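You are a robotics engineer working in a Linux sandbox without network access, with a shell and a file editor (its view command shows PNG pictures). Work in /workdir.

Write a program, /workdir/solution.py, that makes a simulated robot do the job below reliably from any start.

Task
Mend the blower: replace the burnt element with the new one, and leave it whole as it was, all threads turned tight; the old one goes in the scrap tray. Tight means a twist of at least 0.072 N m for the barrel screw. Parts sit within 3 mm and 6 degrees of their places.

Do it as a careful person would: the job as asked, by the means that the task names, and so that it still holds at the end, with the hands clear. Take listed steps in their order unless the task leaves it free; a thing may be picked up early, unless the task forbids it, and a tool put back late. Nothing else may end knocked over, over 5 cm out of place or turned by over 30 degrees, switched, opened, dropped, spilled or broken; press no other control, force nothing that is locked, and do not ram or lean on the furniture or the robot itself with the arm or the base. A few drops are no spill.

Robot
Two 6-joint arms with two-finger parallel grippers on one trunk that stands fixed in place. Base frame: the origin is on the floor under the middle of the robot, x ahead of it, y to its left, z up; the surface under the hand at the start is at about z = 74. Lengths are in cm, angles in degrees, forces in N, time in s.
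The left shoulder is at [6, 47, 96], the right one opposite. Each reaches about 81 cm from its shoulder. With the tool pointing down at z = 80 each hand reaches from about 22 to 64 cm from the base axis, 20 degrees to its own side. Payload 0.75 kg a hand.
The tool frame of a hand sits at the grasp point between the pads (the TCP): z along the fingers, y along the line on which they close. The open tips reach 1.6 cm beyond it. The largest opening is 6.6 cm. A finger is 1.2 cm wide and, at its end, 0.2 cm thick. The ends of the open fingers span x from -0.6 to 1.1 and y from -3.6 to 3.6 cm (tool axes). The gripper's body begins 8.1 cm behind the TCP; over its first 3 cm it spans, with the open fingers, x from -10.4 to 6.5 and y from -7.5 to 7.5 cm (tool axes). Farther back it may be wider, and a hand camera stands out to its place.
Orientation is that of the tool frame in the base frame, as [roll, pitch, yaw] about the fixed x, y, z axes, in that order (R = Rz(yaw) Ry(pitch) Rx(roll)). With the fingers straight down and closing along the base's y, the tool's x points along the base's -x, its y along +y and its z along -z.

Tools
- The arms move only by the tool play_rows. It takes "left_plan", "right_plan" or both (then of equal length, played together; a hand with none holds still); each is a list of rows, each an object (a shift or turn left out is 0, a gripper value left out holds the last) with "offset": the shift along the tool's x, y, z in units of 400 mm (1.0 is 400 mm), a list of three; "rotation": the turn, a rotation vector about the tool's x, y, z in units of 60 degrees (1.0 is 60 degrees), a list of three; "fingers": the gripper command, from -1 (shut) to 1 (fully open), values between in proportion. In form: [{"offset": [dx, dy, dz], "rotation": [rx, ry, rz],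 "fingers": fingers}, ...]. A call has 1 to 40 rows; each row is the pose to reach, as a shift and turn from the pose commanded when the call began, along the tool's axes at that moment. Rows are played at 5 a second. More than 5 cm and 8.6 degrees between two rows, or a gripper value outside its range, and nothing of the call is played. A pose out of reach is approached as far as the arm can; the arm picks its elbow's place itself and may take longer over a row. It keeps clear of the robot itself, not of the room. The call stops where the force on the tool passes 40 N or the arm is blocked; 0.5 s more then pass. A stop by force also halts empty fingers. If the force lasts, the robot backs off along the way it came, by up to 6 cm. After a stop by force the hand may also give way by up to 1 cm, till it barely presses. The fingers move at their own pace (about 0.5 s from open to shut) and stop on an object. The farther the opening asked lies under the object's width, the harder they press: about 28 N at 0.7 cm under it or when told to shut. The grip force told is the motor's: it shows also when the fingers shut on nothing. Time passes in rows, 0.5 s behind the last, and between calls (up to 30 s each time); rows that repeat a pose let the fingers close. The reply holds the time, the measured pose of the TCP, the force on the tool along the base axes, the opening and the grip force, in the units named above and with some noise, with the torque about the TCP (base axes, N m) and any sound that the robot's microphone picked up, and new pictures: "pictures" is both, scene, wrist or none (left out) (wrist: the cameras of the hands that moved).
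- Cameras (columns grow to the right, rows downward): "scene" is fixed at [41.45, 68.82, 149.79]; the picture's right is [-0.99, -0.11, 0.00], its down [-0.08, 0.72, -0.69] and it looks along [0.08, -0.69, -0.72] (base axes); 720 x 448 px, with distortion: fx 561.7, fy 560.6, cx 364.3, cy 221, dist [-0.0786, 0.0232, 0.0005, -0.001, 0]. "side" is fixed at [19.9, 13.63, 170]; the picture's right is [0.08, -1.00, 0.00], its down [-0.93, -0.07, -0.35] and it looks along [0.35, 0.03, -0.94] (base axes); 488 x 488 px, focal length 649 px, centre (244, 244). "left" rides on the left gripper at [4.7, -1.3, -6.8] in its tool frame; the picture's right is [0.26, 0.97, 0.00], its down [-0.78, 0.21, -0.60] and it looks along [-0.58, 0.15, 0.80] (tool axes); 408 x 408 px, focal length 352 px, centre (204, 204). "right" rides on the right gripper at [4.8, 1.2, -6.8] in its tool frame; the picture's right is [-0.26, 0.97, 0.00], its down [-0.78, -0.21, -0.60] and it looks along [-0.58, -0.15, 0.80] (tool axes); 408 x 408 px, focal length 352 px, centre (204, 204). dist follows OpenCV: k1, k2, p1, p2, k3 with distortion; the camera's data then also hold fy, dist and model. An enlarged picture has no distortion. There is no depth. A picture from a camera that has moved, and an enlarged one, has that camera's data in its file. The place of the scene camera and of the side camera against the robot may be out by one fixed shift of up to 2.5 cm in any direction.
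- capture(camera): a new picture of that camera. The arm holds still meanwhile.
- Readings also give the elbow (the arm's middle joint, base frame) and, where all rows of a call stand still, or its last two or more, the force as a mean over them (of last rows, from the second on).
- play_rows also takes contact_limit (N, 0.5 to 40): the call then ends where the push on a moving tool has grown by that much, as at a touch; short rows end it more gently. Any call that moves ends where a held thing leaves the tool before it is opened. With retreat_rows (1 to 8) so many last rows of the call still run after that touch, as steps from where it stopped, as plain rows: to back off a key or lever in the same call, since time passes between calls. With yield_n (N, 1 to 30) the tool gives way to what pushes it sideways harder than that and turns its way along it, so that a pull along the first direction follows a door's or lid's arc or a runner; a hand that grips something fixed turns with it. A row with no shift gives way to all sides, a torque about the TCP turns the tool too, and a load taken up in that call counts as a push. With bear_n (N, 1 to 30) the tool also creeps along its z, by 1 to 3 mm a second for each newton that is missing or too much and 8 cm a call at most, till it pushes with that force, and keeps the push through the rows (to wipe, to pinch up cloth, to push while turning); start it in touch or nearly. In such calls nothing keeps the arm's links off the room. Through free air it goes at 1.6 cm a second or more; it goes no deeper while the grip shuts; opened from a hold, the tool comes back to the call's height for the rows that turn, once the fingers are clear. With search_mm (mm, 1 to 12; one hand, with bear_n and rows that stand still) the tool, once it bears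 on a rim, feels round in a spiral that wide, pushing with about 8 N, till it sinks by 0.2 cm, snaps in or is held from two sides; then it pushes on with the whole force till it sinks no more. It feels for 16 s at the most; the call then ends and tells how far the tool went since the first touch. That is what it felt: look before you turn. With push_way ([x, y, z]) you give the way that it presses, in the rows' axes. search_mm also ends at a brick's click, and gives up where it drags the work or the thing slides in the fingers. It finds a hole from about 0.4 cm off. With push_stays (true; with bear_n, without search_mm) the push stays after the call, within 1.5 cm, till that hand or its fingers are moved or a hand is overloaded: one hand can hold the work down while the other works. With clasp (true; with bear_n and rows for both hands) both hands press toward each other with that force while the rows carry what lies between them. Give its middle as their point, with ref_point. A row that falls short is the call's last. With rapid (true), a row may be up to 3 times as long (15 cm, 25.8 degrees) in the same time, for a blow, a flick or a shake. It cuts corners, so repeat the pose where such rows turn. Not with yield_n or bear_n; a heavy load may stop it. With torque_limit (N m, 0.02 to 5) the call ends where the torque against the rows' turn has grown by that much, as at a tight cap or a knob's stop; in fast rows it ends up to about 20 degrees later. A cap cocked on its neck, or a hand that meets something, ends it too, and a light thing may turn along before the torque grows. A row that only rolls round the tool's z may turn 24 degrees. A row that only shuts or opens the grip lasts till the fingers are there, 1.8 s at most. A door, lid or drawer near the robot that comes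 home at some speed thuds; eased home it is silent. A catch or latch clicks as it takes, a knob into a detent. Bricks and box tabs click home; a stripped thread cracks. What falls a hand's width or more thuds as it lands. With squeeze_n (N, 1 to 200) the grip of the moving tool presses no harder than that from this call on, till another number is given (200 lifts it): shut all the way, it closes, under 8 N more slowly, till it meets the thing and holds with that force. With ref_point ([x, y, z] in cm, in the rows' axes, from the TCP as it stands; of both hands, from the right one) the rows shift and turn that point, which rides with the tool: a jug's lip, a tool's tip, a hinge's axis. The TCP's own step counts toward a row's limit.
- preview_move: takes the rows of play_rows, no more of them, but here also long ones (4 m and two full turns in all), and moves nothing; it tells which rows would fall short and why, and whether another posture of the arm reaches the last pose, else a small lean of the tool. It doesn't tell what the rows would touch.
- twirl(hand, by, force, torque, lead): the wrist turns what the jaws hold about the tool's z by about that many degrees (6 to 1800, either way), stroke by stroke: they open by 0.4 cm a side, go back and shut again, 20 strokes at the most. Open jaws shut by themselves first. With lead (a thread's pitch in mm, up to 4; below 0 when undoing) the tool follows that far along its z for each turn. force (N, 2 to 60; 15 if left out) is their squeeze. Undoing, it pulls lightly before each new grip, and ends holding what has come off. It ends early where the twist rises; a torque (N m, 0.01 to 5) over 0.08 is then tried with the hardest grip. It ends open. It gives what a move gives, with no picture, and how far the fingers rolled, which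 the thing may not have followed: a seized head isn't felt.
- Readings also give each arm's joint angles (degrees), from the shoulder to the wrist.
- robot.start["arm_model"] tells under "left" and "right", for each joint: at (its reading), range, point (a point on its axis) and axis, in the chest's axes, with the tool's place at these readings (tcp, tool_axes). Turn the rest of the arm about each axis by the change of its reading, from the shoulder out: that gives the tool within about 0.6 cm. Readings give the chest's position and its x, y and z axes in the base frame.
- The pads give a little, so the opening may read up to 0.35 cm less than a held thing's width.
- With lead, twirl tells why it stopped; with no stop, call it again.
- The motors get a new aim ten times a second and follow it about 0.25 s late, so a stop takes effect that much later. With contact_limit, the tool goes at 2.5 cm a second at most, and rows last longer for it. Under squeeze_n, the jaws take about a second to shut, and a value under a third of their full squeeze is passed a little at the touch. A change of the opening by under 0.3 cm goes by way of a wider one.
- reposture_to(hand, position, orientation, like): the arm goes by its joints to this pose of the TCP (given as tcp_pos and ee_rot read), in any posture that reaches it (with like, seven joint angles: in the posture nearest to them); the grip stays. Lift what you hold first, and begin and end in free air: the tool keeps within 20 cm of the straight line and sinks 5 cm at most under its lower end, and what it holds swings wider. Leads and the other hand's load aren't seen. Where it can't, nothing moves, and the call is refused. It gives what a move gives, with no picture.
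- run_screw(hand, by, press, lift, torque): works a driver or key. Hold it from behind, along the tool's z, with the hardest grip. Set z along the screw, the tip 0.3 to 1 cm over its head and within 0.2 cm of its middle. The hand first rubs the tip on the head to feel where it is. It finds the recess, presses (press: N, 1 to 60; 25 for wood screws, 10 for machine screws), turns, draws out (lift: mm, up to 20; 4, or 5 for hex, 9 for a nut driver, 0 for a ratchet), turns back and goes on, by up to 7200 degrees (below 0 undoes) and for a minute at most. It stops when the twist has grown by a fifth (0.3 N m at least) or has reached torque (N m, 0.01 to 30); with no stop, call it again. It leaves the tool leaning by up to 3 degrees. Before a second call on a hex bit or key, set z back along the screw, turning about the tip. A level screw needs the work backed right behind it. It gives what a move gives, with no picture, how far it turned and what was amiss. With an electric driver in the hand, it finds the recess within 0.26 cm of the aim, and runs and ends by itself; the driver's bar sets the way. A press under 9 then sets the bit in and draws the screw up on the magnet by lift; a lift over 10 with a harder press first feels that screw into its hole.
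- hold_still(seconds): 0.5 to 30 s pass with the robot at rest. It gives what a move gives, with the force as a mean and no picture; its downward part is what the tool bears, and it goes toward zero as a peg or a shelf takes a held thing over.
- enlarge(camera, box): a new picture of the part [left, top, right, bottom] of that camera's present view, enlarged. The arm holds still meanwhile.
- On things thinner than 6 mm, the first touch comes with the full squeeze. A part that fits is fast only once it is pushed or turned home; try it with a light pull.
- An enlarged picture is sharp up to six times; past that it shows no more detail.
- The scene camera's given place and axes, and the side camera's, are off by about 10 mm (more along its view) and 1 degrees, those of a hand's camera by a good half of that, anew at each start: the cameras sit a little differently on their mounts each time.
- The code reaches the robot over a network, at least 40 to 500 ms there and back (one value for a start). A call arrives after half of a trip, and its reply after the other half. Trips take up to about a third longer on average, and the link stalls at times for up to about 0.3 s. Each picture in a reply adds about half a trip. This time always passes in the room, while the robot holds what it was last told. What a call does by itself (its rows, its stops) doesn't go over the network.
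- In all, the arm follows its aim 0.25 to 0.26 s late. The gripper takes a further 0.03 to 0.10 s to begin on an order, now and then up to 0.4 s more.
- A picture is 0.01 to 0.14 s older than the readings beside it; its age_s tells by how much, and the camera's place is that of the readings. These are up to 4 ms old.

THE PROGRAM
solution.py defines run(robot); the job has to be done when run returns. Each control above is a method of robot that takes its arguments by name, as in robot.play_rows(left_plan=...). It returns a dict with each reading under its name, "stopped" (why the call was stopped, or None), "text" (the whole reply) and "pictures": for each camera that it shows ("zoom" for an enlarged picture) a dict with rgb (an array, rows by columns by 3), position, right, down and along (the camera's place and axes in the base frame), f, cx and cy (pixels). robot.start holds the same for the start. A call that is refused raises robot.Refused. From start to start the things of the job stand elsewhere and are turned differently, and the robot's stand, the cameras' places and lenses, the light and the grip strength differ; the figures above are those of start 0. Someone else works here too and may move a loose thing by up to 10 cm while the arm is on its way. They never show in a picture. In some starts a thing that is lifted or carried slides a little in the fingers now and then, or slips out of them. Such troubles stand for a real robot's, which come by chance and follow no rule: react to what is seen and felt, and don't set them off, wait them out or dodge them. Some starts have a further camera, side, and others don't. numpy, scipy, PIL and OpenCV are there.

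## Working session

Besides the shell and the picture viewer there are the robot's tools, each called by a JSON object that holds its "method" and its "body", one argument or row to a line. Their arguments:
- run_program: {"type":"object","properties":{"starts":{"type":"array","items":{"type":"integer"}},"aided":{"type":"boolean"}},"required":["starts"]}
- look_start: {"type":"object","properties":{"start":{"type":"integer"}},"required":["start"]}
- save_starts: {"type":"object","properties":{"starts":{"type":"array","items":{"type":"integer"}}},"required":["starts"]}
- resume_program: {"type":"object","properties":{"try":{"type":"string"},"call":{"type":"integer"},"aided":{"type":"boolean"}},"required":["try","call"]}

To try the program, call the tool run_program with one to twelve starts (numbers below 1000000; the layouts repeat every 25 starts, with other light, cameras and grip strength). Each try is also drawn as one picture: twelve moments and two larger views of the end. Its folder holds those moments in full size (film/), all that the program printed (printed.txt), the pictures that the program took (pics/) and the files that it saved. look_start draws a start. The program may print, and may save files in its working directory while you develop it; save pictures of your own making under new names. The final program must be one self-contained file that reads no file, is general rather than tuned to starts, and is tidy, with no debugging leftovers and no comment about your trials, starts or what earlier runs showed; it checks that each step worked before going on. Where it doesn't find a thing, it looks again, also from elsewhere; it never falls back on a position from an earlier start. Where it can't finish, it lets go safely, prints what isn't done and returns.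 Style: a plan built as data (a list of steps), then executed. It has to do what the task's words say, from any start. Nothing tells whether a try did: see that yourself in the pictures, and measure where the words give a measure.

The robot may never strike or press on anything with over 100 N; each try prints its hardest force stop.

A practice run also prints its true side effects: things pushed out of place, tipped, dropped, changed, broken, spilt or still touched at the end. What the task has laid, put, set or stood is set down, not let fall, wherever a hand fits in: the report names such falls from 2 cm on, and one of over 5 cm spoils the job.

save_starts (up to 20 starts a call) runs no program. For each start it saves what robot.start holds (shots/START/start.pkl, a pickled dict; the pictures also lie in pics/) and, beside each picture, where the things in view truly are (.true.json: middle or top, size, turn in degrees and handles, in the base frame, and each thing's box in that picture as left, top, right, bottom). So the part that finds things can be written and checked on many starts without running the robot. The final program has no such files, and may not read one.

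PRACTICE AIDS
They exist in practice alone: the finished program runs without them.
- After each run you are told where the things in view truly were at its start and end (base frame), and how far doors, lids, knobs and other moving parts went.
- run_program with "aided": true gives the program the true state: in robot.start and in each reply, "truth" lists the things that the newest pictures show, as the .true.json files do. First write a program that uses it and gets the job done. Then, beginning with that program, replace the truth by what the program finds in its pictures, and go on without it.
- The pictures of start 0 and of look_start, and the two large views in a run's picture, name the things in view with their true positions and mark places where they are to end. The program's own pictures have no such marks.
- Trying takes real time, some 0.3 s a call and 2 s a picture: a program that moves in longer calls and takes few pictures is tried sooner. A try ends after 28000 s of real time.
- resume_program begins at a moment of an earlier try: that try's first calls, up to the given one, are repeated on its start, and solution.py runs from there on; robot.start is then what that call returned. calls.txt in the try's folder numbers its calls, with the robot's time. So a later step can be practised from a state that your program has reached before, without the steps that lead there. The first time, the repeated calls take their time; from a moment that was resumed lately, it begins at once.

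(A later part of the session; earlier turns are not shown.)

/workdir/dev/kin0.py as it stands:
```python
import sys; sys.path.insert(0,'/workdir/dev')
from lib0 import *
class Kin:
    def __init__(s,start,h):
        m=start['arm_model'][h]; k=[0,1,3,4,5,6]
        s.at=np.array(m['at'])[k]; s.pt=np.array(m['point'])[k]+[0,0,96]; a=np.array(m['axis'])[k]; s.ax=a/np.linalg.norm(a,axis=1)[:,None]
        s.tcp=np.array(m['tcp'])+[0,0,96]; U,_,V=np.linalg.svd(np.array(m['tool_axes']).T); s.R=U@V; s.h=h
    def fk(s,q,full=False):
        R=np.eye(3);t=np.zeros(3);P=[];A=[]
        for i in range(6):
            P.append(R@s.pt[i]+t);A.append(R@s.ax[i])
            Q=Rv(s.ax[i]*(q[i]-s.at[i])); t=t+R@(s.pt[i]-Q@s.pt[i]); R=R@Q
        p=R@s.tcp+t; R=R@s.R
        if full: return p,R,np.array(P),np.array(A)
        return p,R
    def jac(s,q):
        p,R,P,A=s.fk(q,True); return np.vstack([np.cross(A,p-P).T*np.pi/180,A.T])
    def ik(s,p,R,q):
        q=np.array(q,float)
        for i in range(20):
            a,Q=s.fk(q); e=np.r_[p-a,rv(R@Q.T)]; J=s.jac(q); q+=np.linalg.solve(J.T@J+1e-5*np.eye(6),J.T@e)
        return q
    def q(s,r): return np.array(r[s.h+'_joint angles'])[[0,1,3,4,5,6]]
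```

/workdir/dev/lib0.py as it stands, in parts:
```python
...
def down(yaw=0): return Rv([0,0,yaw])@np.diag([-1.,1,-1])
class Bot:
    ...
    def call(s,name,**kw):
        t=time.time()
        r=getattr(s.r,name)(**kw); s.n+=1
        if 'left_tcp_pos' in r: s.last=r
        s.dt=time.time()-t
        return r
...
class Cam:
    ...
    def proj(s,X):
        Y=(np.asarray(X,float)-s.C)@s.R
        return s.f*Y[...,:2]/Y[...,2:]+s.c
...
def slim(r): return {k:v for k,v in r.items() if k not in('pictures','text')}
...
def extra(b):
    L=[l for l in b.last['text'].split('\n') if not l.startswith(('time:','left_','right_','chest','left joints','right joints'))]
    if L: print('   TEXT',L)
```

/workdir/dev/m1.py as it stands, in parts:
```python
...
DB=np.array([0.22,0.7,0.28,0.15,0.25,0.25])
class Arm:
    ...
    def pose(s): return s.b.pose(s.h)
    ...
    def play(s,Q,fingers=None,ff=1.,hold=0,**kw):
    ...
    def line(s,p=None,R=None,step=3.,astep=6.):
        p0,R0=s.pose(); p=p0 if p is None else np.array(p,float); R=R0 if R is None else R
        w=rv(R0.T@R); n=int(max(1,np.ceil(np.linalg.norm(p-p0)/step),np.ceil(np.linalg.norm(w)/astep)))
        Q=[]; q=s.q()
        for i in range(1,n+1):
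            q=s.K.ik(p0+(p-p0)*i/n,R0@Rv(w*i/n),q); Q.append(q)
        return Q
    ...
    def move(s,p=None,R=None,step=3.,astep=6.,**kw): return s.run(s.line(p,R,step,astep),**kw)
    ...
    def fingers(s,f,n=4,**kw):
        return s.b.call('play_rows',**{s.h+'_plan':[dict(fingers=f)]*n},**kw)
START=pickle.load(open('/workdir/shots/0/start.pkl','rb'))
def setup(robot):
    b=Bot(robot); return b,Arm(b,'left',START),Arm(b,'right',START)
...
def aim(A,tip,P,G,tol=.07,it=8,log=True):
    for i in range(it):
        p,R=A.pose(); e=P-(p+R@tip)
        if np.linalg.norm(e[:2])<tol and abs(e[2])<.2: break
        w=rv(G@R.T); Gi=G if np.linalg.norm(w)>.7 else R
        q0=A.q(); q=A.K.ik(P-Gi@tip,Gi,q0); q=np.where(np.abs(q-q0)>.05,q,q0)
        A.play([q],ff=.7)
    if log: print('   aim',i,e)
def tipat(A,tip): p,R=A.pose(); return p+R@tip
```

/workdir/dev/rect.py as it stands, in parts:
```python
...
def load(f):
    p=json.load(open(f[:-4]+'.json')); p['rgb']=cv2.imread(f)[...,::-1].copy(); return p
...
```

View /workdir/pics/a.png

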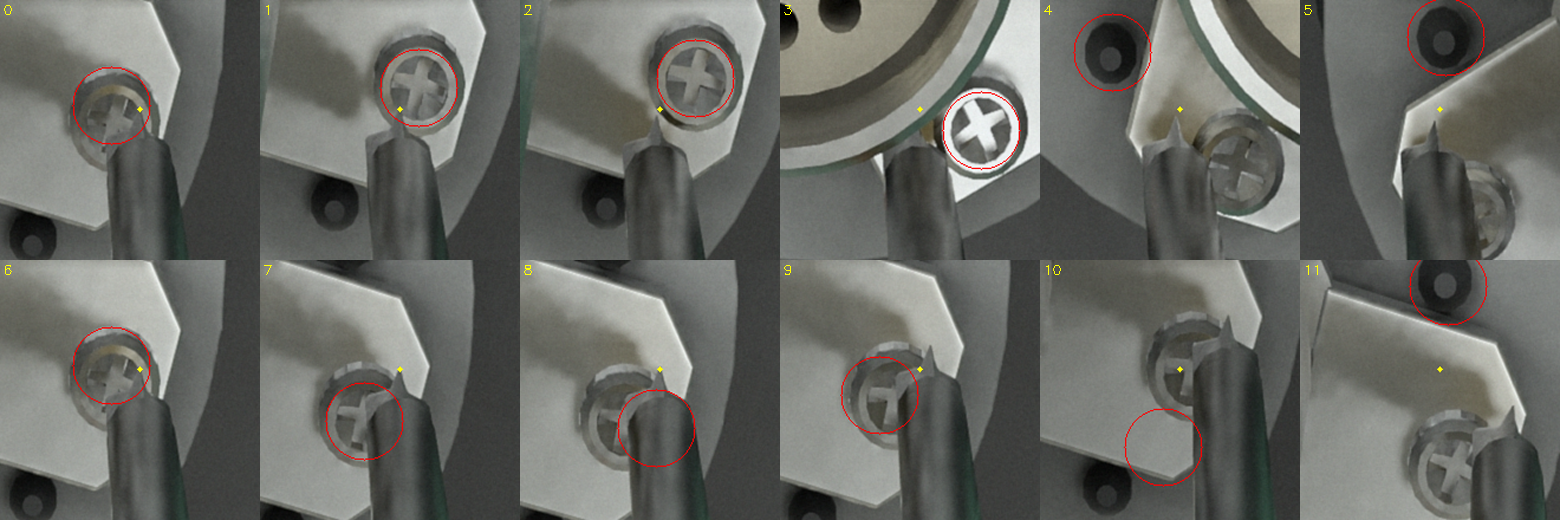

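```bash
cd /workdir; cat > solution.py <<'EOF'
import sys,os; sys.path.insert(0,'/workdir/dev')
from m1 import *
def run(robot):
    b,L,R=setup(robot); D=[]
    t=[t for t in robot.start['truth'] if t['name']=='hand blower'][0]['centre']
    P=np.array([t[0]-8,t[1]+3,101.])
    L.move(L.pose()[0]*[1,1,0]+[0,0,108]); L.move(P+[0,0,5],down(0)); L.move(P)
    qs=L.q()
    for j in range(6):
        for s in (1,-1,1,-1):
            q=qs.copy(); q[j]+=s*2.5
            L.play([q,q,(q+qs)/2,qs]); r=L.fingers(1,2,pictures='wrist')
            D.append((j,s,slim(r),r['pictures']['left']))
    pickle.dump(D,open('play.pkl','wb'))
EOF
cat > dev/play.py <<'EOF'
import sys; sys.path.insert(0,'/workdir/dev')
from m1 import *
for f in sys.argv[1:]:
    D=pickle.load(open(f,'rb')); K=Kin(START,'left')
    g=[cv2.cvtColor(d[3]['rgb'],cv2.COLOR_RGB2GRAY) for d in D]
    m=np.zeros_like(g[0]); m[:,120:290]=255; m[:110]=255
    pts=cv2.goodFeaturesToTrack(g[0],300,.01,5,mask=m); c0=Cam(D[0][3]); X=c0.onz(pts[:,0],80)
    for d,gi in zip(D,g):
        p,st,_=cv2.calcOpticalFlowPyrLK(g[0],gi,pts,None,winSize=(15,15)); e=(p[:,0]-Cam(d[3]).proj(X))[st[:,0]>0]; u=pts[st[:,0]>0,0]-204
        md=np.median(e,0); k=np.linalg.norm(e-md,axis=1)<3; e=e[k];u=u[k]
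        rot=np.sum((u-u.mean(0))[:,0]*e[:,1]-(u-u.mean(0))[:,1]*e[:,0])/np.sum((u-u.mean(0))**2)
        print(d[0],d[1],'px',md,'rot %.2f'%np.degrees(rot),'M',d[2]['left_moment'])
EOF
```

```text
(no output)
```

{"method": "run_program", "body": {
  "starts": [0,4],
  "aided": true
}}

```text
start 0: the program ran to its end; ended at 60 s after 51 calls; force stops 0; side effects: none; picture: runs/023_start0/film.png
truly, at the start (base frame, cm): steel barrel middle [45.5, 24.0, 88.1], turned -90.0 degrees; heat guard middle [45.5, 24.0, 87.3], turned -90.0 degrees; new element middle [54.9, 2.4, 76.1], turned -71.0 degrees; nozzle middle [45.5, 24.0, 93.5], turned -90.0 degrees; scrap tray top [51.0, -6.0, 75.3], turned -90.0 degrees; cross screwdriver middle [34.0, 0.0, 76.4], turned 90.0 degrees; hand blower middle [49.2, 24.0, 79.8], turned -90.0 degrees; blower kit board middle [44.0, 24.0, 74.9], turned -90.0 degrees; scrap tray middle [51.0, -6.0, 76.3], turned -90.0 degrees
truly, at the end (base frame, cm): steel barrel middle [45.5, 24.0, 88.1], turned -90.0 degrees; heat guard middle [45.5, 24.0, 87.3], turned -90.0 degrees; new element middle [54.9, 2.4, 76.1], turned -71.0 degrees; nozzle middle [45.5, 24.0, 93.5], turned -90.0 degrees; scrap tray top [51.0, -6.0, 75.3], turned -90.0 degrees; hand blower middle [49.2, 24.0, 79.8], turned -90.0 degrees; blower kit board middle [44.0, 24.0, 74.9], turned -90.0 degrees; cross screwdriver middle [34.0, 0.0, 76.4], turned 90.0 degrees; scrap tray middle [51.0, -6.0, 76.3], turned -90.0 degrees; blower leaflet middle [80.6, 15.7, 87.3], turned -108.0 degrees

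start 4: the program ran to its end; ended at 66 s after 51 calls; force stops 0; side effects: none; picture: runs/023_start4/film.png
truly, at the start (base frame, cm): steel barrel middle [40.5, 14.0, 88.1], turned -90.0 degrees; heat guard middle [40.5, 14.0, 87.3], turned -90.0 degrees; new element middle [43.0, -1.7, 76.0], turned 32.0 degrees; nozzle middle [40.5, 14.0, 93.5], turned -90.0 degrees; scrap tray top [44.7, -11.0, 75.3], turned 3.0 degrees; cross screwdriver middle [29.0, -10.0, 76.4], turned 90.0 degrees; scrap tray middle [44.7, -11.0, 76.3], turned 3.0 degrees; hand blower middle [44.2, 14.0, 79.8], turned -90.0 degrees; blower kit board middle [39.0, 14.0, 74.9], turned -90.0 degrees
truly, at the end (base frame, cm): steel barrel middle [40.5, 14.0, 88.1], turned -90.0 degrees; heat guard middle [40.5, 14.0, 87.3], turned -90.0 degrees; new element middle [43.0, -1.7, 76.0], turned 32.0 degrees; nozzle middle [40.5, 14.0, 93.5], turned -90.0 degrees; scrap tray top [44.7, -11.0, 75.3], turned 3.0 degrees; hand blower middle [44.2, 14.0, 79.8], turned -90.0 degrees; cross screwdriver middle [29.0, -10.0, 76.4], turned 90.0 degrees; blower kit board middle [39.0, 14.0, 74.9], turned -90.0 degrees; scrap tray middle [44.7, -11.0, 76.3], turned 3.0 degrees; blower leaflet middle [74.1, 6.1, 87.3], turned -106.0 degrees
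```

```bash
cd /workdir; python3 dev/play.py $(ls -d runs/*/play.pkl) | cut -c1-40 | paste - - - - | sed 's/  */ /g'
```

```text
0 1 px [ 0. -0.] rot -0.00 M [-0.01, -0.	0 -1 px [ 0.28 -0.44] rot -0.02 M [-0.15	0 1 px [ 0.16 -0.04] rot 0.02 M [-0.03, 	0 -1 px [ 0.24 -0.14] rot 0.00 M [-0.13,
1 1 px [ 0.3 -0.16] rot 0.07 M [-0.14, 	1 -1 px [ 0.28 -0.17] rot 0.03 M [0.04, 	1 1 px [ 0.2 -0.11] rot 0.08 M [0.05, 0	1 -1 px [ 0.45 -0.17] rot 0.00 M [0.1, 0
2 1 px [ 0.34 -0.27] rot 0.08 M [0.11, 0	2 -1 px [ 0.29 -0.23] rot 0.02 M [0.0, -	2 1 px [-0. -0.02] rot 0.04 M [0.04, 0	2 -1 px [ 0.42 -0.31] rot 0.08 M [-0.1, 
3 1 px [ 0.1 -0.27] rot 0.09 M [-0.02, 	3 -1 px [ 0.45 -0.35] rot 0.03 M [0.01, 	3 1 px [ 0.05 -0.33] rot 0.01 M [-0.05, 	3 -1 px [ 0.27 -0.27] rot 0.10 M [-0.06,
4 1 px [ 0.06 -0.01] rot 0.09 M [0.2, 0.	4 -1 px [ 0.48 -0.17] rot 0.09 M [-0.25,	4 1 px [-0.09 -0.37] rot 0.02 M [0.07, 0	4 -1 px [ 0.34 -0.05] rot 0.05 M [-0.09,
5 1 px [-0.11 -0.13] rot 0.05 M [-0.08, 	5 -1 px [ 0.29 -0.31] rot 0.06 M [0.09, 	5 1 px [ 0.13 -0.28] rot 0.04 M [0.01, 0	5 -1 px [ 0.46 -0.17] rot 0.06 M [-0.1, 
0 1 px [0. 0.] rot -0.00 M [0.22, 0.11, 	0 -1 px [0.01 0.37] rot -0.01 M [0.21, 0	0 1 px [0.06 0.1 ] rot 0.05 M [-0.03, -0	0 -1 px [0.16 0.47] rot 0.04 M [-0.23, -
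1 1 px [0.25 0.4 ] rot 0.07 M [-0.17, -0	1 -1 px [ 0.01 -0.23] rot 0.03 M [-0.07,	1 1 px [-0.06 0.56] rot -0.00 M [0.17, 	1 -1 px [0. 0.18] rot 0.03 M [0.19, 0.
2 1 px [0.08 0.3 ] rot 0.05 M [-0.09, 0.	2 -1 px [-0.01 0.06] rot 0.04 M [0.16, 	2 1 px [0.34 0.3 ] rot 0.04 M [-0.11, -0	2 -1 px [-0.22 0.5 ] rot -0.07 M [-0.1,
3 1 px [0.16 0.08] rot 0.08 M [0.06, 0.2	3 -1 px [-0.04 0.35] rot -0.03 M [-0.09	3 1 px [0.11 0.39] rot 0.04 M [-0.03, 0.	3 -1 px [ 0.06 -0.08] rot 0.03 M [0.03, 
4 1 px [0.09 0.2 ] rot 0.04 M [0.09, 0.1	4 -1 px [-0.06 -0.13] rot -0.05 M [-0.19	4 1 px [0.19 0.36] rot 0.04 M [0.07, 0.1	4 -1 px [-0.02 0.17] rot -0.05 M [-0.19
5 1 px [0.25 0.45] rot 0.07 M [0.17, 0.1	5 -1 px [-0.15 -0.22] rot 0.06 M [0.2, 0	5 1 px [0.07 0.64] rot 0.00 M [0.21, 0.1	5 -1 px [ 0.21 -0.02] rot 0.03 M [0.02, 
```

```bash
cd /workdir; cat > solution.py <<'EOF'
import sys,os; sys.path.insert(0,'/workdir/dev')
from m1 import *
def run(robot):
    b,L,R=setup(robot); out=open('log.txt','w')
    P=np.array([42,22,103.])
    L.move(L.pose()[0]*[1,1,0]+[0,0,108]); L.move(P+[0,0,5],down(0)); L.move(P)
    cmd=L.q()+L.lead
    def prec():
        r=b.call('play_rows',left_plan=[{}],pictures='none'); return L.q()
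    def step(c):
        nonlocal cmd
        p0,R0=L.K.fk(cmd); p,Rr=L.K.fk(c); b.call('play_rows',left_plan=[dict(offset=(R0.T@(p-p0)/40).tolist(),rotation=(rv(R0.T@Rr)/60).tolist())]); cmd=c
        return L.K.ik(*L.pose(),L.q())
    for j,d in ((0,.06),(3,.08),(4,.08),(2,.08),(1,.15)):
        q0=L.q(); res=[]; oth=[]
        for s in [1]*14+[-1]*18:
            c=cmd.copy(); c[j]+=s*d; q=step(c); res.append(q[j]-q0[j]); e=q-q0; e[j]=0; oth.append(np.abs(e).max())
        print(j,d,' '.join('%d'%round(100*x) for x in res[:14]),'|',' '.join('%d'%round(100*x) for x in res[14:]),'others %.2f'%max(oth),file=out)
EOF
```

```text
(no output)
```

{"method": "run_program", "body": {
  "starts": [4,5,7],
  "aided": true
}}

```text
start 4: the program ran to its end; ended at 144 s after 163 calls; force stops 0; side effects: none; picture: runs/024_start4/film.png
truly, at the start (base frame, cm): steel barrel middle [40.5, 14.0, 88.1], turned -90.0 degrees; heat guard middle [40.5, 14.0, 87.3], turned -90.0 degrees; new element middle [43.0, -1.7, 76.0], turned 32.0 degrees; nozzle middle [40.5, 14.0, 93.5], turned -90.0 degrees; scrap tray top [44.7, -11.0, 75.3], turned 3.0 degrees; cross screwdriver middle [29.0, -10.0, 76.4], turned 90.0 degrees; scrap tray middle [44.7, -11.0, 76.3], turned 3.0 degrees; hand blower middle [44.2, 14.0, 79.8], turned -90.0 degrees; blower kit board middle [39.0, 14.0, 74.9], turned -90.0 degrees
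truly, at the end (base frame, cm): steel barrel middle [40.5, 14.0, 88.1], turned -90.0 degrees; heat guard middle [40.5, 14.0, 87.3], turned -90.0 degrees; new element middle [43.0, -1.7, 76.0], turned 32.0 degrees; nozzle middle [40.5, 14.0, 93.5], turned -90.0 degrees; scrap tray top [44.7, -11.0, 75.3], turned 3.0 degrees; cross screwdriver middle [29.0, -10.0, 76.4], turned 90.0 degrees; hand blower middle [44.2, 14.0, 79.8], turned -90.0 degrees; scrap tray middle [44.7, -11.0, 76.3], turned 3.0 degrees; blower kit board middle [39.0, 14.0, 74.9], turned -90.0 degrees; blower leaflet middle [74.1, 6.1, 87.3], turned -106.0 degrees

start 5: the program ran to its end; ended at 160 s after 163 calls; force stops 0; side effects: none; picture: runs/024_start5/film.png
truly, at the start (base frame, cm): steel barrel middle [40.5, 9.0, 88.1], turned -90.0 degrees; heat guard middle [40.5, 9.0, 87.3], turned -90.0 degrees; new element middle [47.8, -3.8, 76.0], turned 85.0 degrees; nozzle middle [40.5, 9.0, 93.5], turned -90.0 degrees; scrap tray top [46.8, -17.0, 75.3], turned 41.0 degrees; cross screwdriver middle [29.0, -15.0, 76.4], turned 90.0 degrees; hand blower middle [44.3, 9.0, 79.8], turned -90.0 degrees; scrap tray middle [46.8, -17.0, 76.3], turned 41.0 degrees; blower kit board middle [39.0, 9.0, 74.9], turned -90.0 degrees
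truly, at the end (base frame, cm): steel barrel middle [40.5, 9.0, 88.1], turned -90.0 degrees; heat guard middle [40.5, 9.0, 87.3], turned -90.0 degrees; new element middle [47.8, -3.8, 76.0], turned 85.0 degrees; nozzle middle [40.5, 9.0, 93.5], turned -90.0 degrees; scrap tray top [46.8, -17.0, 75.3], turned 41.0 degrees; hand blower middle [44.3, 9.0, 79.8], turned -90.0 degrees; blower kit board middle [39.0, 9.0, 74.9], turned -90.0 degrees; cross screwdriver middle [29.0, -15.0, 76.4], turned 90.0 degrees; blower leaflet middle [71.5, 9.0, 87.3], turned -83.0 degrees; scrap tray middle [46.8, -17.0, 76.3], turned 41.0 degrees

start 7: the program ran to its end; ended at 137 s after 163 calls; force stops 0; side effects: none; picture: runs/024_start7/film.png
truly, at the start (base frame, cm): steel barrel middle [40.5, 14.0, 88.1], turned -90.0 degrees; heat guard middle [40.5, 14.0, 87.3], turned -90.0 degrees; new element middle [51.5, -2.2, 76.0], turned -171.0 degrees; nozzle middle [40.5, 14.0, 93.5], turned -90.0 degrees; scrap tray top [46.0, -16.0, 75.3], turned -90.0 degrees; cross screwdriver middle [29.0, -10.0, 76.4], turned 90.0 degrees; hand blower middle [44.2, 14.0, 79.8], turned -90.0 degrees; blower kit board middle [39.0, 14.0, 74.9], turned -90.0 degrees; scrap tray middle [46.0, -16.0, 76.3], turned -90.0 degrees
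truly, at the end (base frame, cm): steel barrel middle [40.5, 14.0, 88.1], turned -90.0 degrees; heat guard middle [40.5, 14.0, 87.3], turned -90.0 degrees; new element middle [51.5, -2.2, 76.0], turned -171.0 degrees; nozzle middle [40.5, 14.0, 93.5], turned -90.0 degrees; scrap tray top [46.0, -16.0, 75.3], turned -90.0 degrees; hand blower middle [44.2, 14.0, 79.8], turned -90.0 degrees; blower kit board middle [39.0, 14.0, 74.9], turned -90.0 degrees; cross screwdriver middle [29.0, -10.0, 76.4], turned 90.0 degrees; scrap tray middle [46.0, -16.0, 76.3], turned -90.0 degrees; blower leaflet middle [70.8, 9.1, 87.3], turned -85.0 degrees
```

```bash
cd /workdir; cat runs/024*/log.txt
```

```text
0 0.06 16 17 31 49 50 64 64 75 77 87 89 90 88 91 | 93 94 94 94 99 96 81 75 76 66 54 46 34 34 29 11 11 -3 others 1.04
3 0.08 0 0 0 8 2 36 44 44 44 44 80 80 80 80 | 80 88 88 83 83 83 83 83 52 47 47 47 47 2 2 -3 -3 -26 others 0.34
4 0.08 14 13 13 38 46 52 67 67 90 67 83 83 85 82 | 82 80 80 79 80 82 97 101 104 89 102 97 93 55 34 34 34 9 others 0.23
2 0.08 -2 -2 9 15 7 9 35 41 59 61 61 74 68 72 | 76 70 71 60 63 67 67 65 63 57 53 53 35 24 21 16 21 18 others 0.55
1 0.15 -1 0 2 -3 3 14 16 34 65 65 105 126 132 134 | 134 141 137 139 131 138 138 132 133 133 133 112 76 73 76 25 23 17 others 0.49
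0 0.06 12 12 26 44 44 62 70 81 82 93 99 96 119 120 | 120 121 117 116 101 96 91 91 88 88 66 60 61 50 52 52 39 37 others 0.70
3 0.08 0 0 0 15 32 40 42 36 36 78 86 84 84 84 | 84 84 84 84 89 89 89 89 53 53 53 53 6 6 6 6 5 -25 others 0.58
4 0.08 1 -2 -2 -2 78 70 71 71 73 73 71 68 117 118 | 118 119 120 105 110 112 72 81 72 72 73 71 -1 15 13 23 26 15 others 0.31
2 0.08 3 5 11 32 33 36 28 37 49 67 65 60 68 79 | 85 89 91 93 93 93 91 94 87 74 77 69 63 67 40 48 16 2 others 0.50
1 0.15 3 -1 0 15 31 46 60 74 81 87 124 121 137 201 | 198 200 203 205 202 203 191 194 195 183 184 144 119 115 102 76 53 50 others 0.49
0 0.06 1 0 5 15 23 32 36 52 59 62 62 78 80 94 | 94 95 94 95 94 88 85 62 65 59 48 47 46 43 31 19 15 0 others 0.86
3 0.08 22 22 22 22 44 44 44 72 72 72 94 102 102 102 | 102 102 102 102 103 103 89 89 89 89 89 75 75 25 22 22 16 16 others 0.40
4 0.08 -3 13 18 18 25 25 16 77 80 104 106 108 118 111 | 112 106 108 108 121 124 92 92 92 82 85 86 90 39 39 39 37 37 others 0.47
2 0.08 -6 -6 0 23 27 44 40 56 71 75 107 112 110 110 | 110 112 98 101 86 82 71 71 66 70 43 14 -8 -14 -10 -14 -16 -18 others 0.64
1 0.15 2 -5 -3 -3 2 1 12 72 91 90 88 87 99 139 | 136 136 142 144 140 143 137 135 135 134 139 133 129 112 112 65 54 55 others 0.44
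```

```bash
cd /workdir; cat > solution.py <<'EOF'
import sys,os; sys.path.insert(0,'/workdir/dev')
from m1 import *
def run(robot):
    b,L,R=setup(robot); out=open('log.txt','w')
    P=np.array([42,22,103.])
    L.move(L.pose()[0]*[1,1,0]+[0,0,108]); L.move(P+[0,0,5],down(0)); L.move(P)
    def trial(tag,f,n=10):
        q0=L.q(); p0=L.pose()[0]; print(tag,file=out)
        for i in range(n):
            f(i); print('  ',np.round((L.q()-q0)*100).astype(int),np.round((L.pose()[0]-p0)*100).astype(int),file=out)
    trial('hold',lambda i:b.call('hold_still',seconds=.7),5)
    trial('zero',lambda i:b.call('play_rows',left_plan=[{}]),8)
    trial('tiny',lambda i:b.call('play_rows',left_plan=[dict(offset=[1e-5*(-1)**i,0,0])]),8)
    trial('roll',lambda i:b.call('play_rows',left_plan=[dict(rotation=[0,0,.05*(-1)**i])]),8)
    trial('x',lambda i:b.call('play_rows',left_plan=[dict(offset=[.05/40,0,0])]),14)
EOF
```

```text
(no output)
```

{"method": "run_program", "body": {
  "starts": [4],
  "aided": true
}}

```text
start 4: the program ran to its end; ended at 44 s after 46 calls; force stops 0; side effects: none; picture: runs/025_start4/film.png
truly, at the start (base frame, cm): steel barrel middle [40.5, 14.0, 88.1], turned -90.0 degrees; heat guard middle [40.5, 14.0, 87.3], turned -90.0 degrees; new element middle [43.0, -1.7, 76.0], turned 32.0 degrees; nozzle middle [40.5, 14.0, 93.5], turned -90.0 degrees; scrap tray top [44.7, -11.0, 75.3], turned 3.0 degrees; cross screwdriver middle [29.0, -10.0, 76.4], turned 90.0 degrees; scrap tray middle [44.7, -11.0, 76.3], turned 3.0 degrees; hand blower middle [44.2, 14.0, 79.8], turned -90.0 degrees; blower kit board middle [39.0, 14.0, 74.9], turned -90.0 degrees
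truly, at the end (base frame, cm): steel barrel middle [40.5, 14.0, 88.1], turned -90.0 degrees; heat guard middle [40.5, 14.0, 87.3], turned -90.0 degrees; new element middle [43.0, -1.7, 76.0], turned 32.0 degrees; nozzle middle [40.5, 14.0, 93.5], turned -90.0 degrees; scrap tray top [44.7, -11.0, 75.3], turned 3.0 degrees; cross screwdriver middle [29.0, -10.0, 76.4], turned 90.0 degrees; hand blower middle [44.2, 14.0, 79.8], turned -90.0 degrees; scrap tray middle [44.7, -11.0, 76.3], turned 3.0 degrees; blower kit board middle [39.0, 14.0, 74.9], turned -90.0 degrees; blower leaflet middle [74.1, 6.1, 87.3], turned -106.0 degrees
```

```bash
cd /workdir; cat runs/025*/log.txt | sed 's/  */ /g'
```

```text
hold
 [ 0 -12 18 2 -20 0] [-1 0 0]
 [ 0 -14 18 2 -19 0] [-2 0 1]
 [ 2 -17 22 2 -18 2] [-4 0 2]
 [ 3 -19 22 2 -17 3] [-5 0 3]
 [ -4 -27 36 11 -29 -4] [-5 3 2]
zero
 [ 0 0 -2 0 2 0] [0 0 1]
 [ 3 -8 9 -6 -10 3] [-1 0 1]
 [ 3 -8 8 -6 -8 3] [-1 0 2]
 [ 4 -9 8 -6 -7 4] [-2 0 3]
 [ 4 -9 8 -6 -7 4] [-2 0 3]
 [ 5 -11 9 -6 -6 5] [-3 0 4]
 [ 5 -11 7 -6 -4 5] [-3 0 5]
 [ 8 -15 11 -6 -4 8] [-6 -1 6]
tiny
 [ 0 0 -2 0 2 0] [0 0 1]
 [ 0 0 -2 0 2 0] [0 0 1]
 [ 1 -2 -1 0 3 1] [-1 0 2]
 [ 1 -2 -3 0 5 1] [-1 0 3]
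 [-2 -8 4 8 -2 -2] [-2 0 4]
 [-2 -8 4 8 -2 -2] [-2 0 4]
 [ 0 -14 11 2 -11 0] [-2 0 5]
 [ 4 -10 5 2 -9 4] [-2 -3 5]
roll
 [ 0 0 -3 -1 3 -270] [0 0 1]
 [ 7 -2 1 0 1 -3] [-4 -4 1]
 [ 9 -2 -3 -1 5 -291] [-5 -5 3]
 [ 8 -4 -2 0 6 -12] [-5 -4 4]
 [ 8 -3 -3 -1 7 -272] [-5 -4 4]
 [ 7 -9 1 0 9 -43] [-7 -2 7]
 [ 8 -9 0 -1 10 -262] [-7 -2 7]
 [ 8 -11 1 0 10 -32] [-8 -2 8]
x
 [-1 -1 0 0 1 -1] [0 1 1]
 [ 0 -2 12 -2 4 20] [-4 4 -5]
 [ 0 -2 14 -2 2 20] [-4 4 -6]
 [-2 -5 32 3 -5 28] [ -8 6 -13]
 [ 0 -9 37 3 -7 29] [-10 6 -13]
 [ 1 -6 39 1 2 31] [-13 8 -16]
 [ 0 -21 52 3 -9 30] [-15 9 -11]
 [ 2 -20 56 1 0 32] [-19 11 -14]
 [ 15 -21 59 1 -2 45] [-25 3 -15]
 [ 22 -41 83 1 -6 52] [-36 4 -12]
 [ 23 -42 85 1 -7 53] [-37 4 -12]
 [ 39 -63 125 1 -26 59] [-52 0 -17]
 [ 40 -74 130 1 -20 70] [-57 2 -11]
 [ 41 -86 157 1 -35 71] [-62 5 -16]
```

```bash
cd /workdir; cat > solution.py <<'EOF'
import sys,os; sys.path.insert(0,'/workdir/dev')
from m1 import *
def run(robot):
    b,L,R=setup(robot); D=[]
    L.move(L.pose()[0]*[1,1,0]+[0,0,110]); tip=np.array([0,0,15.])
    for P in ([38,24,88.],[41,13,88.],[46,22,88]):
      P=np.array(P); P[0]-=8;P[1]-=6; G=down(0)
      L.move(P+[0,0,20],G)
      for mode in ('j2','cart','dith','step')*2:
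        L.move(P+[.3,.3,17],G); L.move(P+[0,0,15],G); n0=b.n; aim(L,tip,P,G,tol=.05,it=10,log=False); n=b.n-n0
        t0=tipat(L,tip); q0=L.q(); p,Rr=L.pose()
        if mode=='j2':
            J=(lambda q:(lambda a,c:a+c@tip)(*L.K.fk(q))); e=np.eye(6)[1]; v=J(q0+e)-J(q0); dq=e*(-.8/v[2]); exp=J(q0+dq)-J(q0)
            L.play([q0+dq/3,q0+dq*2/3,q0+dq])
        elif mode=='cart':
            exp=np.array([0,0,-.8]); L.move(p+exp,Rr,step=.27)
        elif mode=='step':
            exp=np.array([0,0,-.8])
            for k in range(1,5):
                q0=L.q(); q=L.K.ik(p+exp*k/4,Rr,q0); L.play([np.where(np.abs(q-q0)>.08,q,q0)],ff=.7)
        else:
            exp=np.array([0,0,-.8]); p0,R0=L.K.fk(q0+L.lead); rows=[]; N=10
            for k in range(1,N+1):
                q=L.K.ik(p+exp*min(1,k/6),Rr,q0)+DB*(-1)**k*2.2*min(1,(N-k)/5); a,c=L.K.fk(q)
                rows.append(dict(offset=(R0.T@(a-p0)/40).tolist(),rotation=(rv(R0.T@c)/60).tolist()))
            b.call('play_rows',left_plan=rows); L.lead=np.zeros(6)
        D.append((mode,n,t0-P,tipat(L,tip)-t0-exp))
    pickle.dump(D,open('desc.pkl','wb'))
EOF
cat > /tmp/a.py <<'EOF'
import pickle,glob,numpy as np,sys
np.set_printoptions(precision=2,suppress=True)
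D=[d for f in glob.glob(sys.argv[1]+'*/desc.pkl') for d in pickle.load(open(f,'rb'))]
print('aim calls',np.mean([d[1] for d in D]),np.bincount([d[1] for d in D]),np.percentile([np.linalg.norm(d[2][:2]) for d in D],[50,90,100]))
for m in sorted(set(d[0] for d in D)):
    E=np.array([d[3] for d in D if d[0]==m]); print(m,len(E),'mean',E.mean(0),'sd',E.std(0),'xy',np.percentile(np.linalg.norm(E[:,:2],axis=1),[50,90,100]))
EOF
```

```text
(no output)
```

{"method": "run_program", "body": {
  "starts": [1,2,13],
  "aided": true
}}

```text
start 1: the program ran to its end; ended at 212 s after 239 calls; force stops 0; side effects: none; picture: runs/026_start1/film.png
truly, at the start (base frame, cm): ceramic diffuser middle [50.5, 19.0, 90.4], turned -90.0 degrees; steel barrel middle [50.5, 19.0, 88.1], turned -90.0 degrees; heat guard middle [50.5, 19.0, 87.3], turned -90.0 degrees; new element middle [45.4, 9.4, 76.0], turned 97.0 degrees; nozzle middle [50.5, 19.0, 93.5], turned -90.0 degrees; scrap tray top [56.0, -11.0, 75.3], turned -90.0 degrees; cross screwdriver middle [39.0, -5.0, 76.4], turned 90.0 degrees; hand blower middle [54.3, 19.0, 79.8], turned -90.0 degrees; blower kit board middle [49.0, 19.0, 74.9], turned -90.0 degrees; scrap tray middle [56.0, -11.0, 76.3], turned -90.0 degrees
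truly, at the end (base frame, cm): ceramic diffuser middle [50.5, 19.0, 90.4], turned -90.0 degrees; steel barrel middle [50.5, 19.0, 88.1], turned -90.0 degrees; heat guard middle [50.5, 19.0, 87.3], turned -90.0 degrees; new element middle [45.4, 9.4, 76.0], turned 97.0 degrees; nozzle middle [50.5, 19.0, 93.5], turned -90.0 degrees; scrap tray top [56.0, -11.0, 75.3], turned -90.0 degrees; hand blower middle [54.3, 19.0, 79.8], turned -90.0 degrees; blower kit board middle [49.0, 19.0, 74.9], turned -90.0 degrees; cross screwdriver middle [39.0, -5.0, 76.4], turned 90.0 degrees; scrap tray middle [56.0, -11.0, 76.3], turned -90.0 degrees

start 2: the program ran to its end; ended at 291 s after 257 calls; force stops 1, the hardest at 40 N; side effects: none; picture: runs/026_start2/film.png
truly, at the start (base frame, cm): ceramic diffuser middle [50.5, 19.0, 90.4], turned -90.0 degrees; steel barrel middle [50.5, 19.0, 88.1], turned -90.0 degrees; heat guard middle [50.5, 19.0, 87.3], turned -90.0 degrees; new element middle [58.3, 8.6, 76.0], turned -179.0 degrees; nozzle middle [50.5, 19.0, 93.5], turned -90.0 degrees; scrap tray top [58.4, -4.3, 75.3], turned 7.0 degrees; cross screwdriver middle [39.0, -5.0, 76.4], turned 90.0 degrees; hand blower middle [54.3, 19.0, 79.8], turned -90.0 degrees; blower kit board middle [49.0, 19.0, 74.9], turned -90.0 degrees; scrap tray middle [58.4, -4.3, 76.3], turned 7.0 degrees
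truly, at the end (base frame, cm): ceramic diffuser middle [50.5, 19.0, 90.4], turned -90.0 degrees; steel barrel middle [50.5, 19.0, 88.1], turned -90.0 degrees; heat guard middle [50.5, 19.0, 87.3], turned -90.0 degrees; new element middle [58.3, 8.6, 76.0], turned -179.0 degrees; nozzle middle [50.5, 19.0, 93.5], turned -90.0 degrees; scrap tray top [58.4, -4.3, 75.3], turned 7.0 degrees; hand blower middle [54.3, 19.0, 79.8], turned -90.0 degrees; blower kit board middle [49.0, 19.0, 74.9], turned -90.0 degrees; cross screwdriver middle [39.0, -5.0, 76.4], turned 90.0 degrees; scrap tray middle [58.4, -4.3, 76.3], turned 7.0 degrees

start 13: the program ran to its end; ended at 216 s after 233 calls; force stops 0; side effects: none; picture: runs/026_start13/film.png
truly, at the start (base frame, cm): steel barrel middle [50.5, 14.0, 88.1], turned -90.0 degrees; heat guard middle [50.5, 14.0, 87.3], turned -90.0 degrees; new element middle [46.2, 3.0, 76.0], turned 36.0 degrees; nozzle middle [50.5, 14.0, 93.5], turned -90.0 degrees; scrap tray top [54.6, -10.4, 75.3], turned -95.0 degrees; cross screwdriver middle [39.0, -10.0, 76.4], turned 90.0 degrees; hand blower middle [54.3, 14.0, 79.8], turned -90.0 degrees; scrap tray middle [54.6, -10.4, 76.3], turned -95.0 degrees; blower kit board middle [49.0, 14.0, 74.9], turned -90.0 degrees
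truly, at the end (base frame, cm): steel barrel middle [50.5, 14.0, 88.1], turned -90.0 degrees; heat guard middle [50.5, 14.0, 87.3], turned -90.0 degrees; new element middle [46.2, 3.0, 76.0], turned 36.0 degrees; nozzle middle [50.5, 14.0, 93.5], turned -90.0 degrees; scrap tray top [54.6, -10.4, 75.3], turned -95.0 degrees; hand blower middle [54.3, 14.0, 79.8], turned -90.0 degrees; cross screwdriver middle [39.0, -10.0, 76.4], turned 90.0 degrees; blower kit board middle [49.0, 14.0, 74.9], turned -90.0 degrees; scrap tray middle [54.6, -10.4, 76.3], turned -95.0 degrees
```

```bash
cd /workdir; python3 /tmp/a.py runs/026
```

```text
aim calls 6.208333333333333 [ 0  5  6  8  7  7  5  6  3  3 22] [0.04 0.16 0.42]
cart 18 mean [ 0.09 -0.09  0.14] sd [0.11 0.16 0.24] xy [0.15 0.33 0.6 ]
dith 18 mean [ 0.03 -0.13  0.21] sd [0.14 0.2  0.17] xy [0.21 0.35 0.69]
j2 18 mean [ 0.02 -0.04 -0.01] sd [0.12 0.13 0.17] xy [0.12 0.29 0.43]
step 18 mean [ 0.01 -0.02  0.04] sd [0.08 0.09 0.12] xy [0.1  0.19 0.21]
```

```bash
cd /workdir; grep -n -i -v "s play_rows$" runs/026_start2/calls.txt | head; cat > solution.py <<'EOF'
import sys,os; sys.path.insert(0,'/workdir/dev')
from m1 import *
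def run(robot):
    b,L,R=setup(robot); D=[]; rng=np.random.default_rng(1)
    L.move(L.pose()[0]*[1,1,0]+[0,0,110])
    P=np.array([40,20,105.]); L.move(P+[0,0,3],down(0))
    r=b.call('reposture_to',hand='left',position=P.tolist(),orientation=[180,0,180]); extra(b)
    cp,cR=P,down(0); cmd=L.K.ik(cp,cR,L.q()); q00=cmd.copy()
    D.append((cmd.copy(),0,slim(r)))
    for i in range(130):
        c=cmd.copy(); kind=i//10%4; n=1
        if i%10==0: c=q00+rng.normal(0,2,6)*[1,.5,1,1,1,1]; n=4
        elif kind==0: c+=rng.normal(0,1.5,6)*DB
        elif kind==1: j=rng.integers(6); c[j]+=rng.choice([-1,1])*DB[j]*rng.uniform(1,5)
        elif kind==2:
            if i%2: c=L.q()
            else: c[1]+=1.8*(-1)**(i//2); n=3
        else:
            if i%3==1: c=L.q()
            elif i%3==2: pass
            else: c+=rng.normal(0,3,6)*DB
        rows=[]
        for k in range(1,n+1):
            p,Rr=L.K.fk(cmd+(c-cmd)*k/n); rows.append(dict(offset=(cR.T@(p-cp)/40).tolist(),rotation=(rv(cR.T@Rr)/60).tolist()))
        r=b.call('play_rows',left_plan=rows); cp,cR=p,Rr; cmd=c
        D.append((cmd.copy(),n,slim(r)))
    pickle.dump(D,open('id.pkl','wb'))
EOF
cat > /tmp/a.py <<'EOF'
import sys,glob; sys.path.insert(0,'/workdir/dev')
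from m1 import *
K=Kin(START,'left'); S=200
img=np.full((6*S,3*2*S,3),255,np.uint8)
for a,f in enumerate(sorted(glob.glob(sys.argv[1]+'*/id.pkl'))):
    D=pickle.load(open(f,'rb')); C=np.array([d[0] for d in D]); Q=np.array([.5*K.q(d[2])+.5*K.ik(np.array(d[2]['left_tcp_pos']),Rm(d[2]['left_ee_rot']),K.q(d[2])) for d in D])
    E=(C[1:]-Q[:-1]); M=Q[1:]-Q[:-1]; Ld=C[1:]-Q[1:]
    for j in range(6):
        x0,y0=a*2*S+S,j*S+S//2; sc=S/2/(3*DB[j])
        cv2.line(img,(x0-S,y0),(x0+S,y0),(200,200,200)); cv2.line(img,(x0,y0-S//2),(x0,y0+S//2),(200,200,200)); cv2.rectangle(img,(x0-S,y0-S//2),(x0+S,y0+S//2),(0,0,0))
        for s in(-1,1): cv2.line(img,(x0-S,int(y0+s*DB[j]*sc)),(x0+S,int(y0+s*DB[j]*sc)),(220,240,220))
        for i,(e,l) in enumerate(zip(E[:,j],Ld[:,j])): cv2.circle(img,(int(x0+np.clip(e*sc,-S+3,S-3)),int(y0-np.clip(l*sc,-S/2+2,S/2-2))),2,(0,0,255) if D[i+1][1]>1 else (0,0,0),-1)
cv2.imwrite('/workdir/pics/a.png',img)
EOF
```

```text
(no output)
```

{"method": "run_program", "body": {
  "starts": [4,5,7],
  "aided": true
}}

```text
start 4: the program ran to its end; ended at 129 s after 133 calls; force stops 0; side effects: none; picture: runs/027_start4/film.png
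truly, at the start (base frame, cm): steel barrel middle [40.5, 14.0, 88.1], turned -90.0 degrees; heat guard middle [40.5, 14.0, 87.3], turned -90.0 degrees; new element middle [43.0, -1.7, 76.0], turned 32.0 degrees; nozzle middle [40.5, 14.0, 93.5], turned -90.0 degrees; scrap tray top [44.7, -11.0, 75.3], turned 3.0 degrees; cross screwdriver middle [29.0, -10.0, 76.4], turned 90.0 degrees; scrap tray middle [44.7, -11.0, 76.3], turned 3.0 degrees; hand blower middle [44.2, 14.0, 79.8], turned -90.0 degrees; blower kit board middle [39.0, 14.0, 74.9], turned -90.0 degrees
truly, at the end (base frame, cm): steel barrel middle [40.5, 14.0, 88.1], turned -90.0 degrees; heat guard middle [40.5, 14.0, 87.3], turned -90.0 degrees; new element middle [43.0, -1.7, 76.0], turned 32.0 degrees; nozzle middle [40.5, 14.0, 93.5], turned -90.0 degrees; scrap tray top [44.7, -11.0, 75.3], turned 3.0 degrees; cross screwdriver middle [29.0, -10.0, 76.4], turned 90.0 degrees; hand blower middle [44.2, 14.0, 79.8], turned -90.0 degrees; scrap tray middle [44.7, -11.0, 76.3], turned 3.0 degrees; blower kit board middle [39.0, 14.0, 74.9], turned -90.0 degrees; blower leaflet middle [74.1, 6.1, 87.3], turned -106.0 degrees

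start 5: the program ran to its end; ended at 141 s after 133 calls; force stops 0; side effects: none; picture: runs/027_start5/film.png
truly, at the start (base frame, cm): steel barrel middle [40.5, 9.0, 88.1], turned -90.0 degrees; heat guard middle [40.5, 9.0, 87.3], turned -90.0 degrees; new element middle [47.8, -3.8, 76.0], turned 85.0 degrees; nozzle middle [40.5, 9.0, 93.5], turned -90.0 degrees; scrap tray top [46.8, -17.0, 75.3], turned 41.0 degrees; cross screwdriver middle [29.0, -15.0, 76.4], turned 90.0 degrees; hand blower middle [44.3, 9.0, 79.8], turned -90.0 degrees; scrap tray middle [46.8, -17.0, 76.3], turned 41.0 degrees; blower kit board middle [39.0, 9.0, 74.9], turned -90.0 degrees
truly, at the end (base frame, cm): steel barrel middle [40.5, 9.0, 88.1], turned -90.0 degrees; heat guard middle [40.5, 9.0, 87.3], turned -90.0 degrees; new element middle [47.8, -3.8, 76.0], turned 85.0 degrees; nozzle middle [40.5, 9.0, 93.5], turned -90.0 degrees; scrap tray top [46.8, -17.0, 75.3], turned 41.0 degrees; hand blower middle [44.3, 9.0, 79.8], turned -90.0 degrees; cross screwdriver middle [29.0, -15.0, 76.4], turned 90.0 degrees; blower kit board middle [39.0, 9.0, 74.9], turned -90.0 degrees; scrap tray middle [46.8, -17.0, 76.3], turned 41.0 degrees; blower leaflet middle [71.5, 9.0, 87.3], turned -83.0 degrees

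start 7: the program ran to its end; ended at 123 s after 133 calls; force stops 0; side effects: none; picture: runs/027_start7/film.png
truly, at the start (base frame, cm): steel barrel middle [40.5, 14.0, 88.1], turned -90.0 degrees; heat guard middle [40.5, 14.0, 87.3], turned -90.0 degrees; new element middle [51.5, -2.2, 76.0], turned -171.0 degrees; nozzle middle [40.5, 14.0, 93.5], turned -90.0 degrees; scrap tray top [46.0, -16.0, 75.3], turned -90.0 degrees; cross screwdriver middle [29.0, -10.0, 76.4], turned 90.0 degrees; hand blower middle [44.2, 14.0, 79.8], turned -90.0 degrees; blower kit board middle [39.0, 14.0, 74.9], turned -90.0 degrees; scrap tray middle [46.0, -16.0, 76.3], turned -90.0 degrees
truly, at the end (base frame, cm): steel barrel middle [40.5, 14.0, 88.1], turned -90.0 degrees; heat guard middle [40.5, 14.0, 87.3], turned -90.0 degrees; new element middle [51.5, -2.2, 76.0], turned -171.0 degrees; nozzle middle [40.5, 14.0, 93.5], turned -90.0 degrees; scrap tray top [46.0, -16.0, 75.3], turned -90.0 degrees; hand blower middle [44.2, 14.0, 79.8], turned -90.0 degrees; cross screwdriver middle [29.0, -10.0, 76.4], turned 90.0 degrees; blower kit board middle [39.0, 14.0, 74.9], turned -90.0 degrees; scrap tray middle [46.0, -16.0, 76.3], turned -90.0 degrees; blower leaflet middle [70.8, 9.1, 87.3], turned -85.0 degrees
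```

```bash
cd /workdir; python3 /tmp/a.py runs/027
```

```text
(no output)
```

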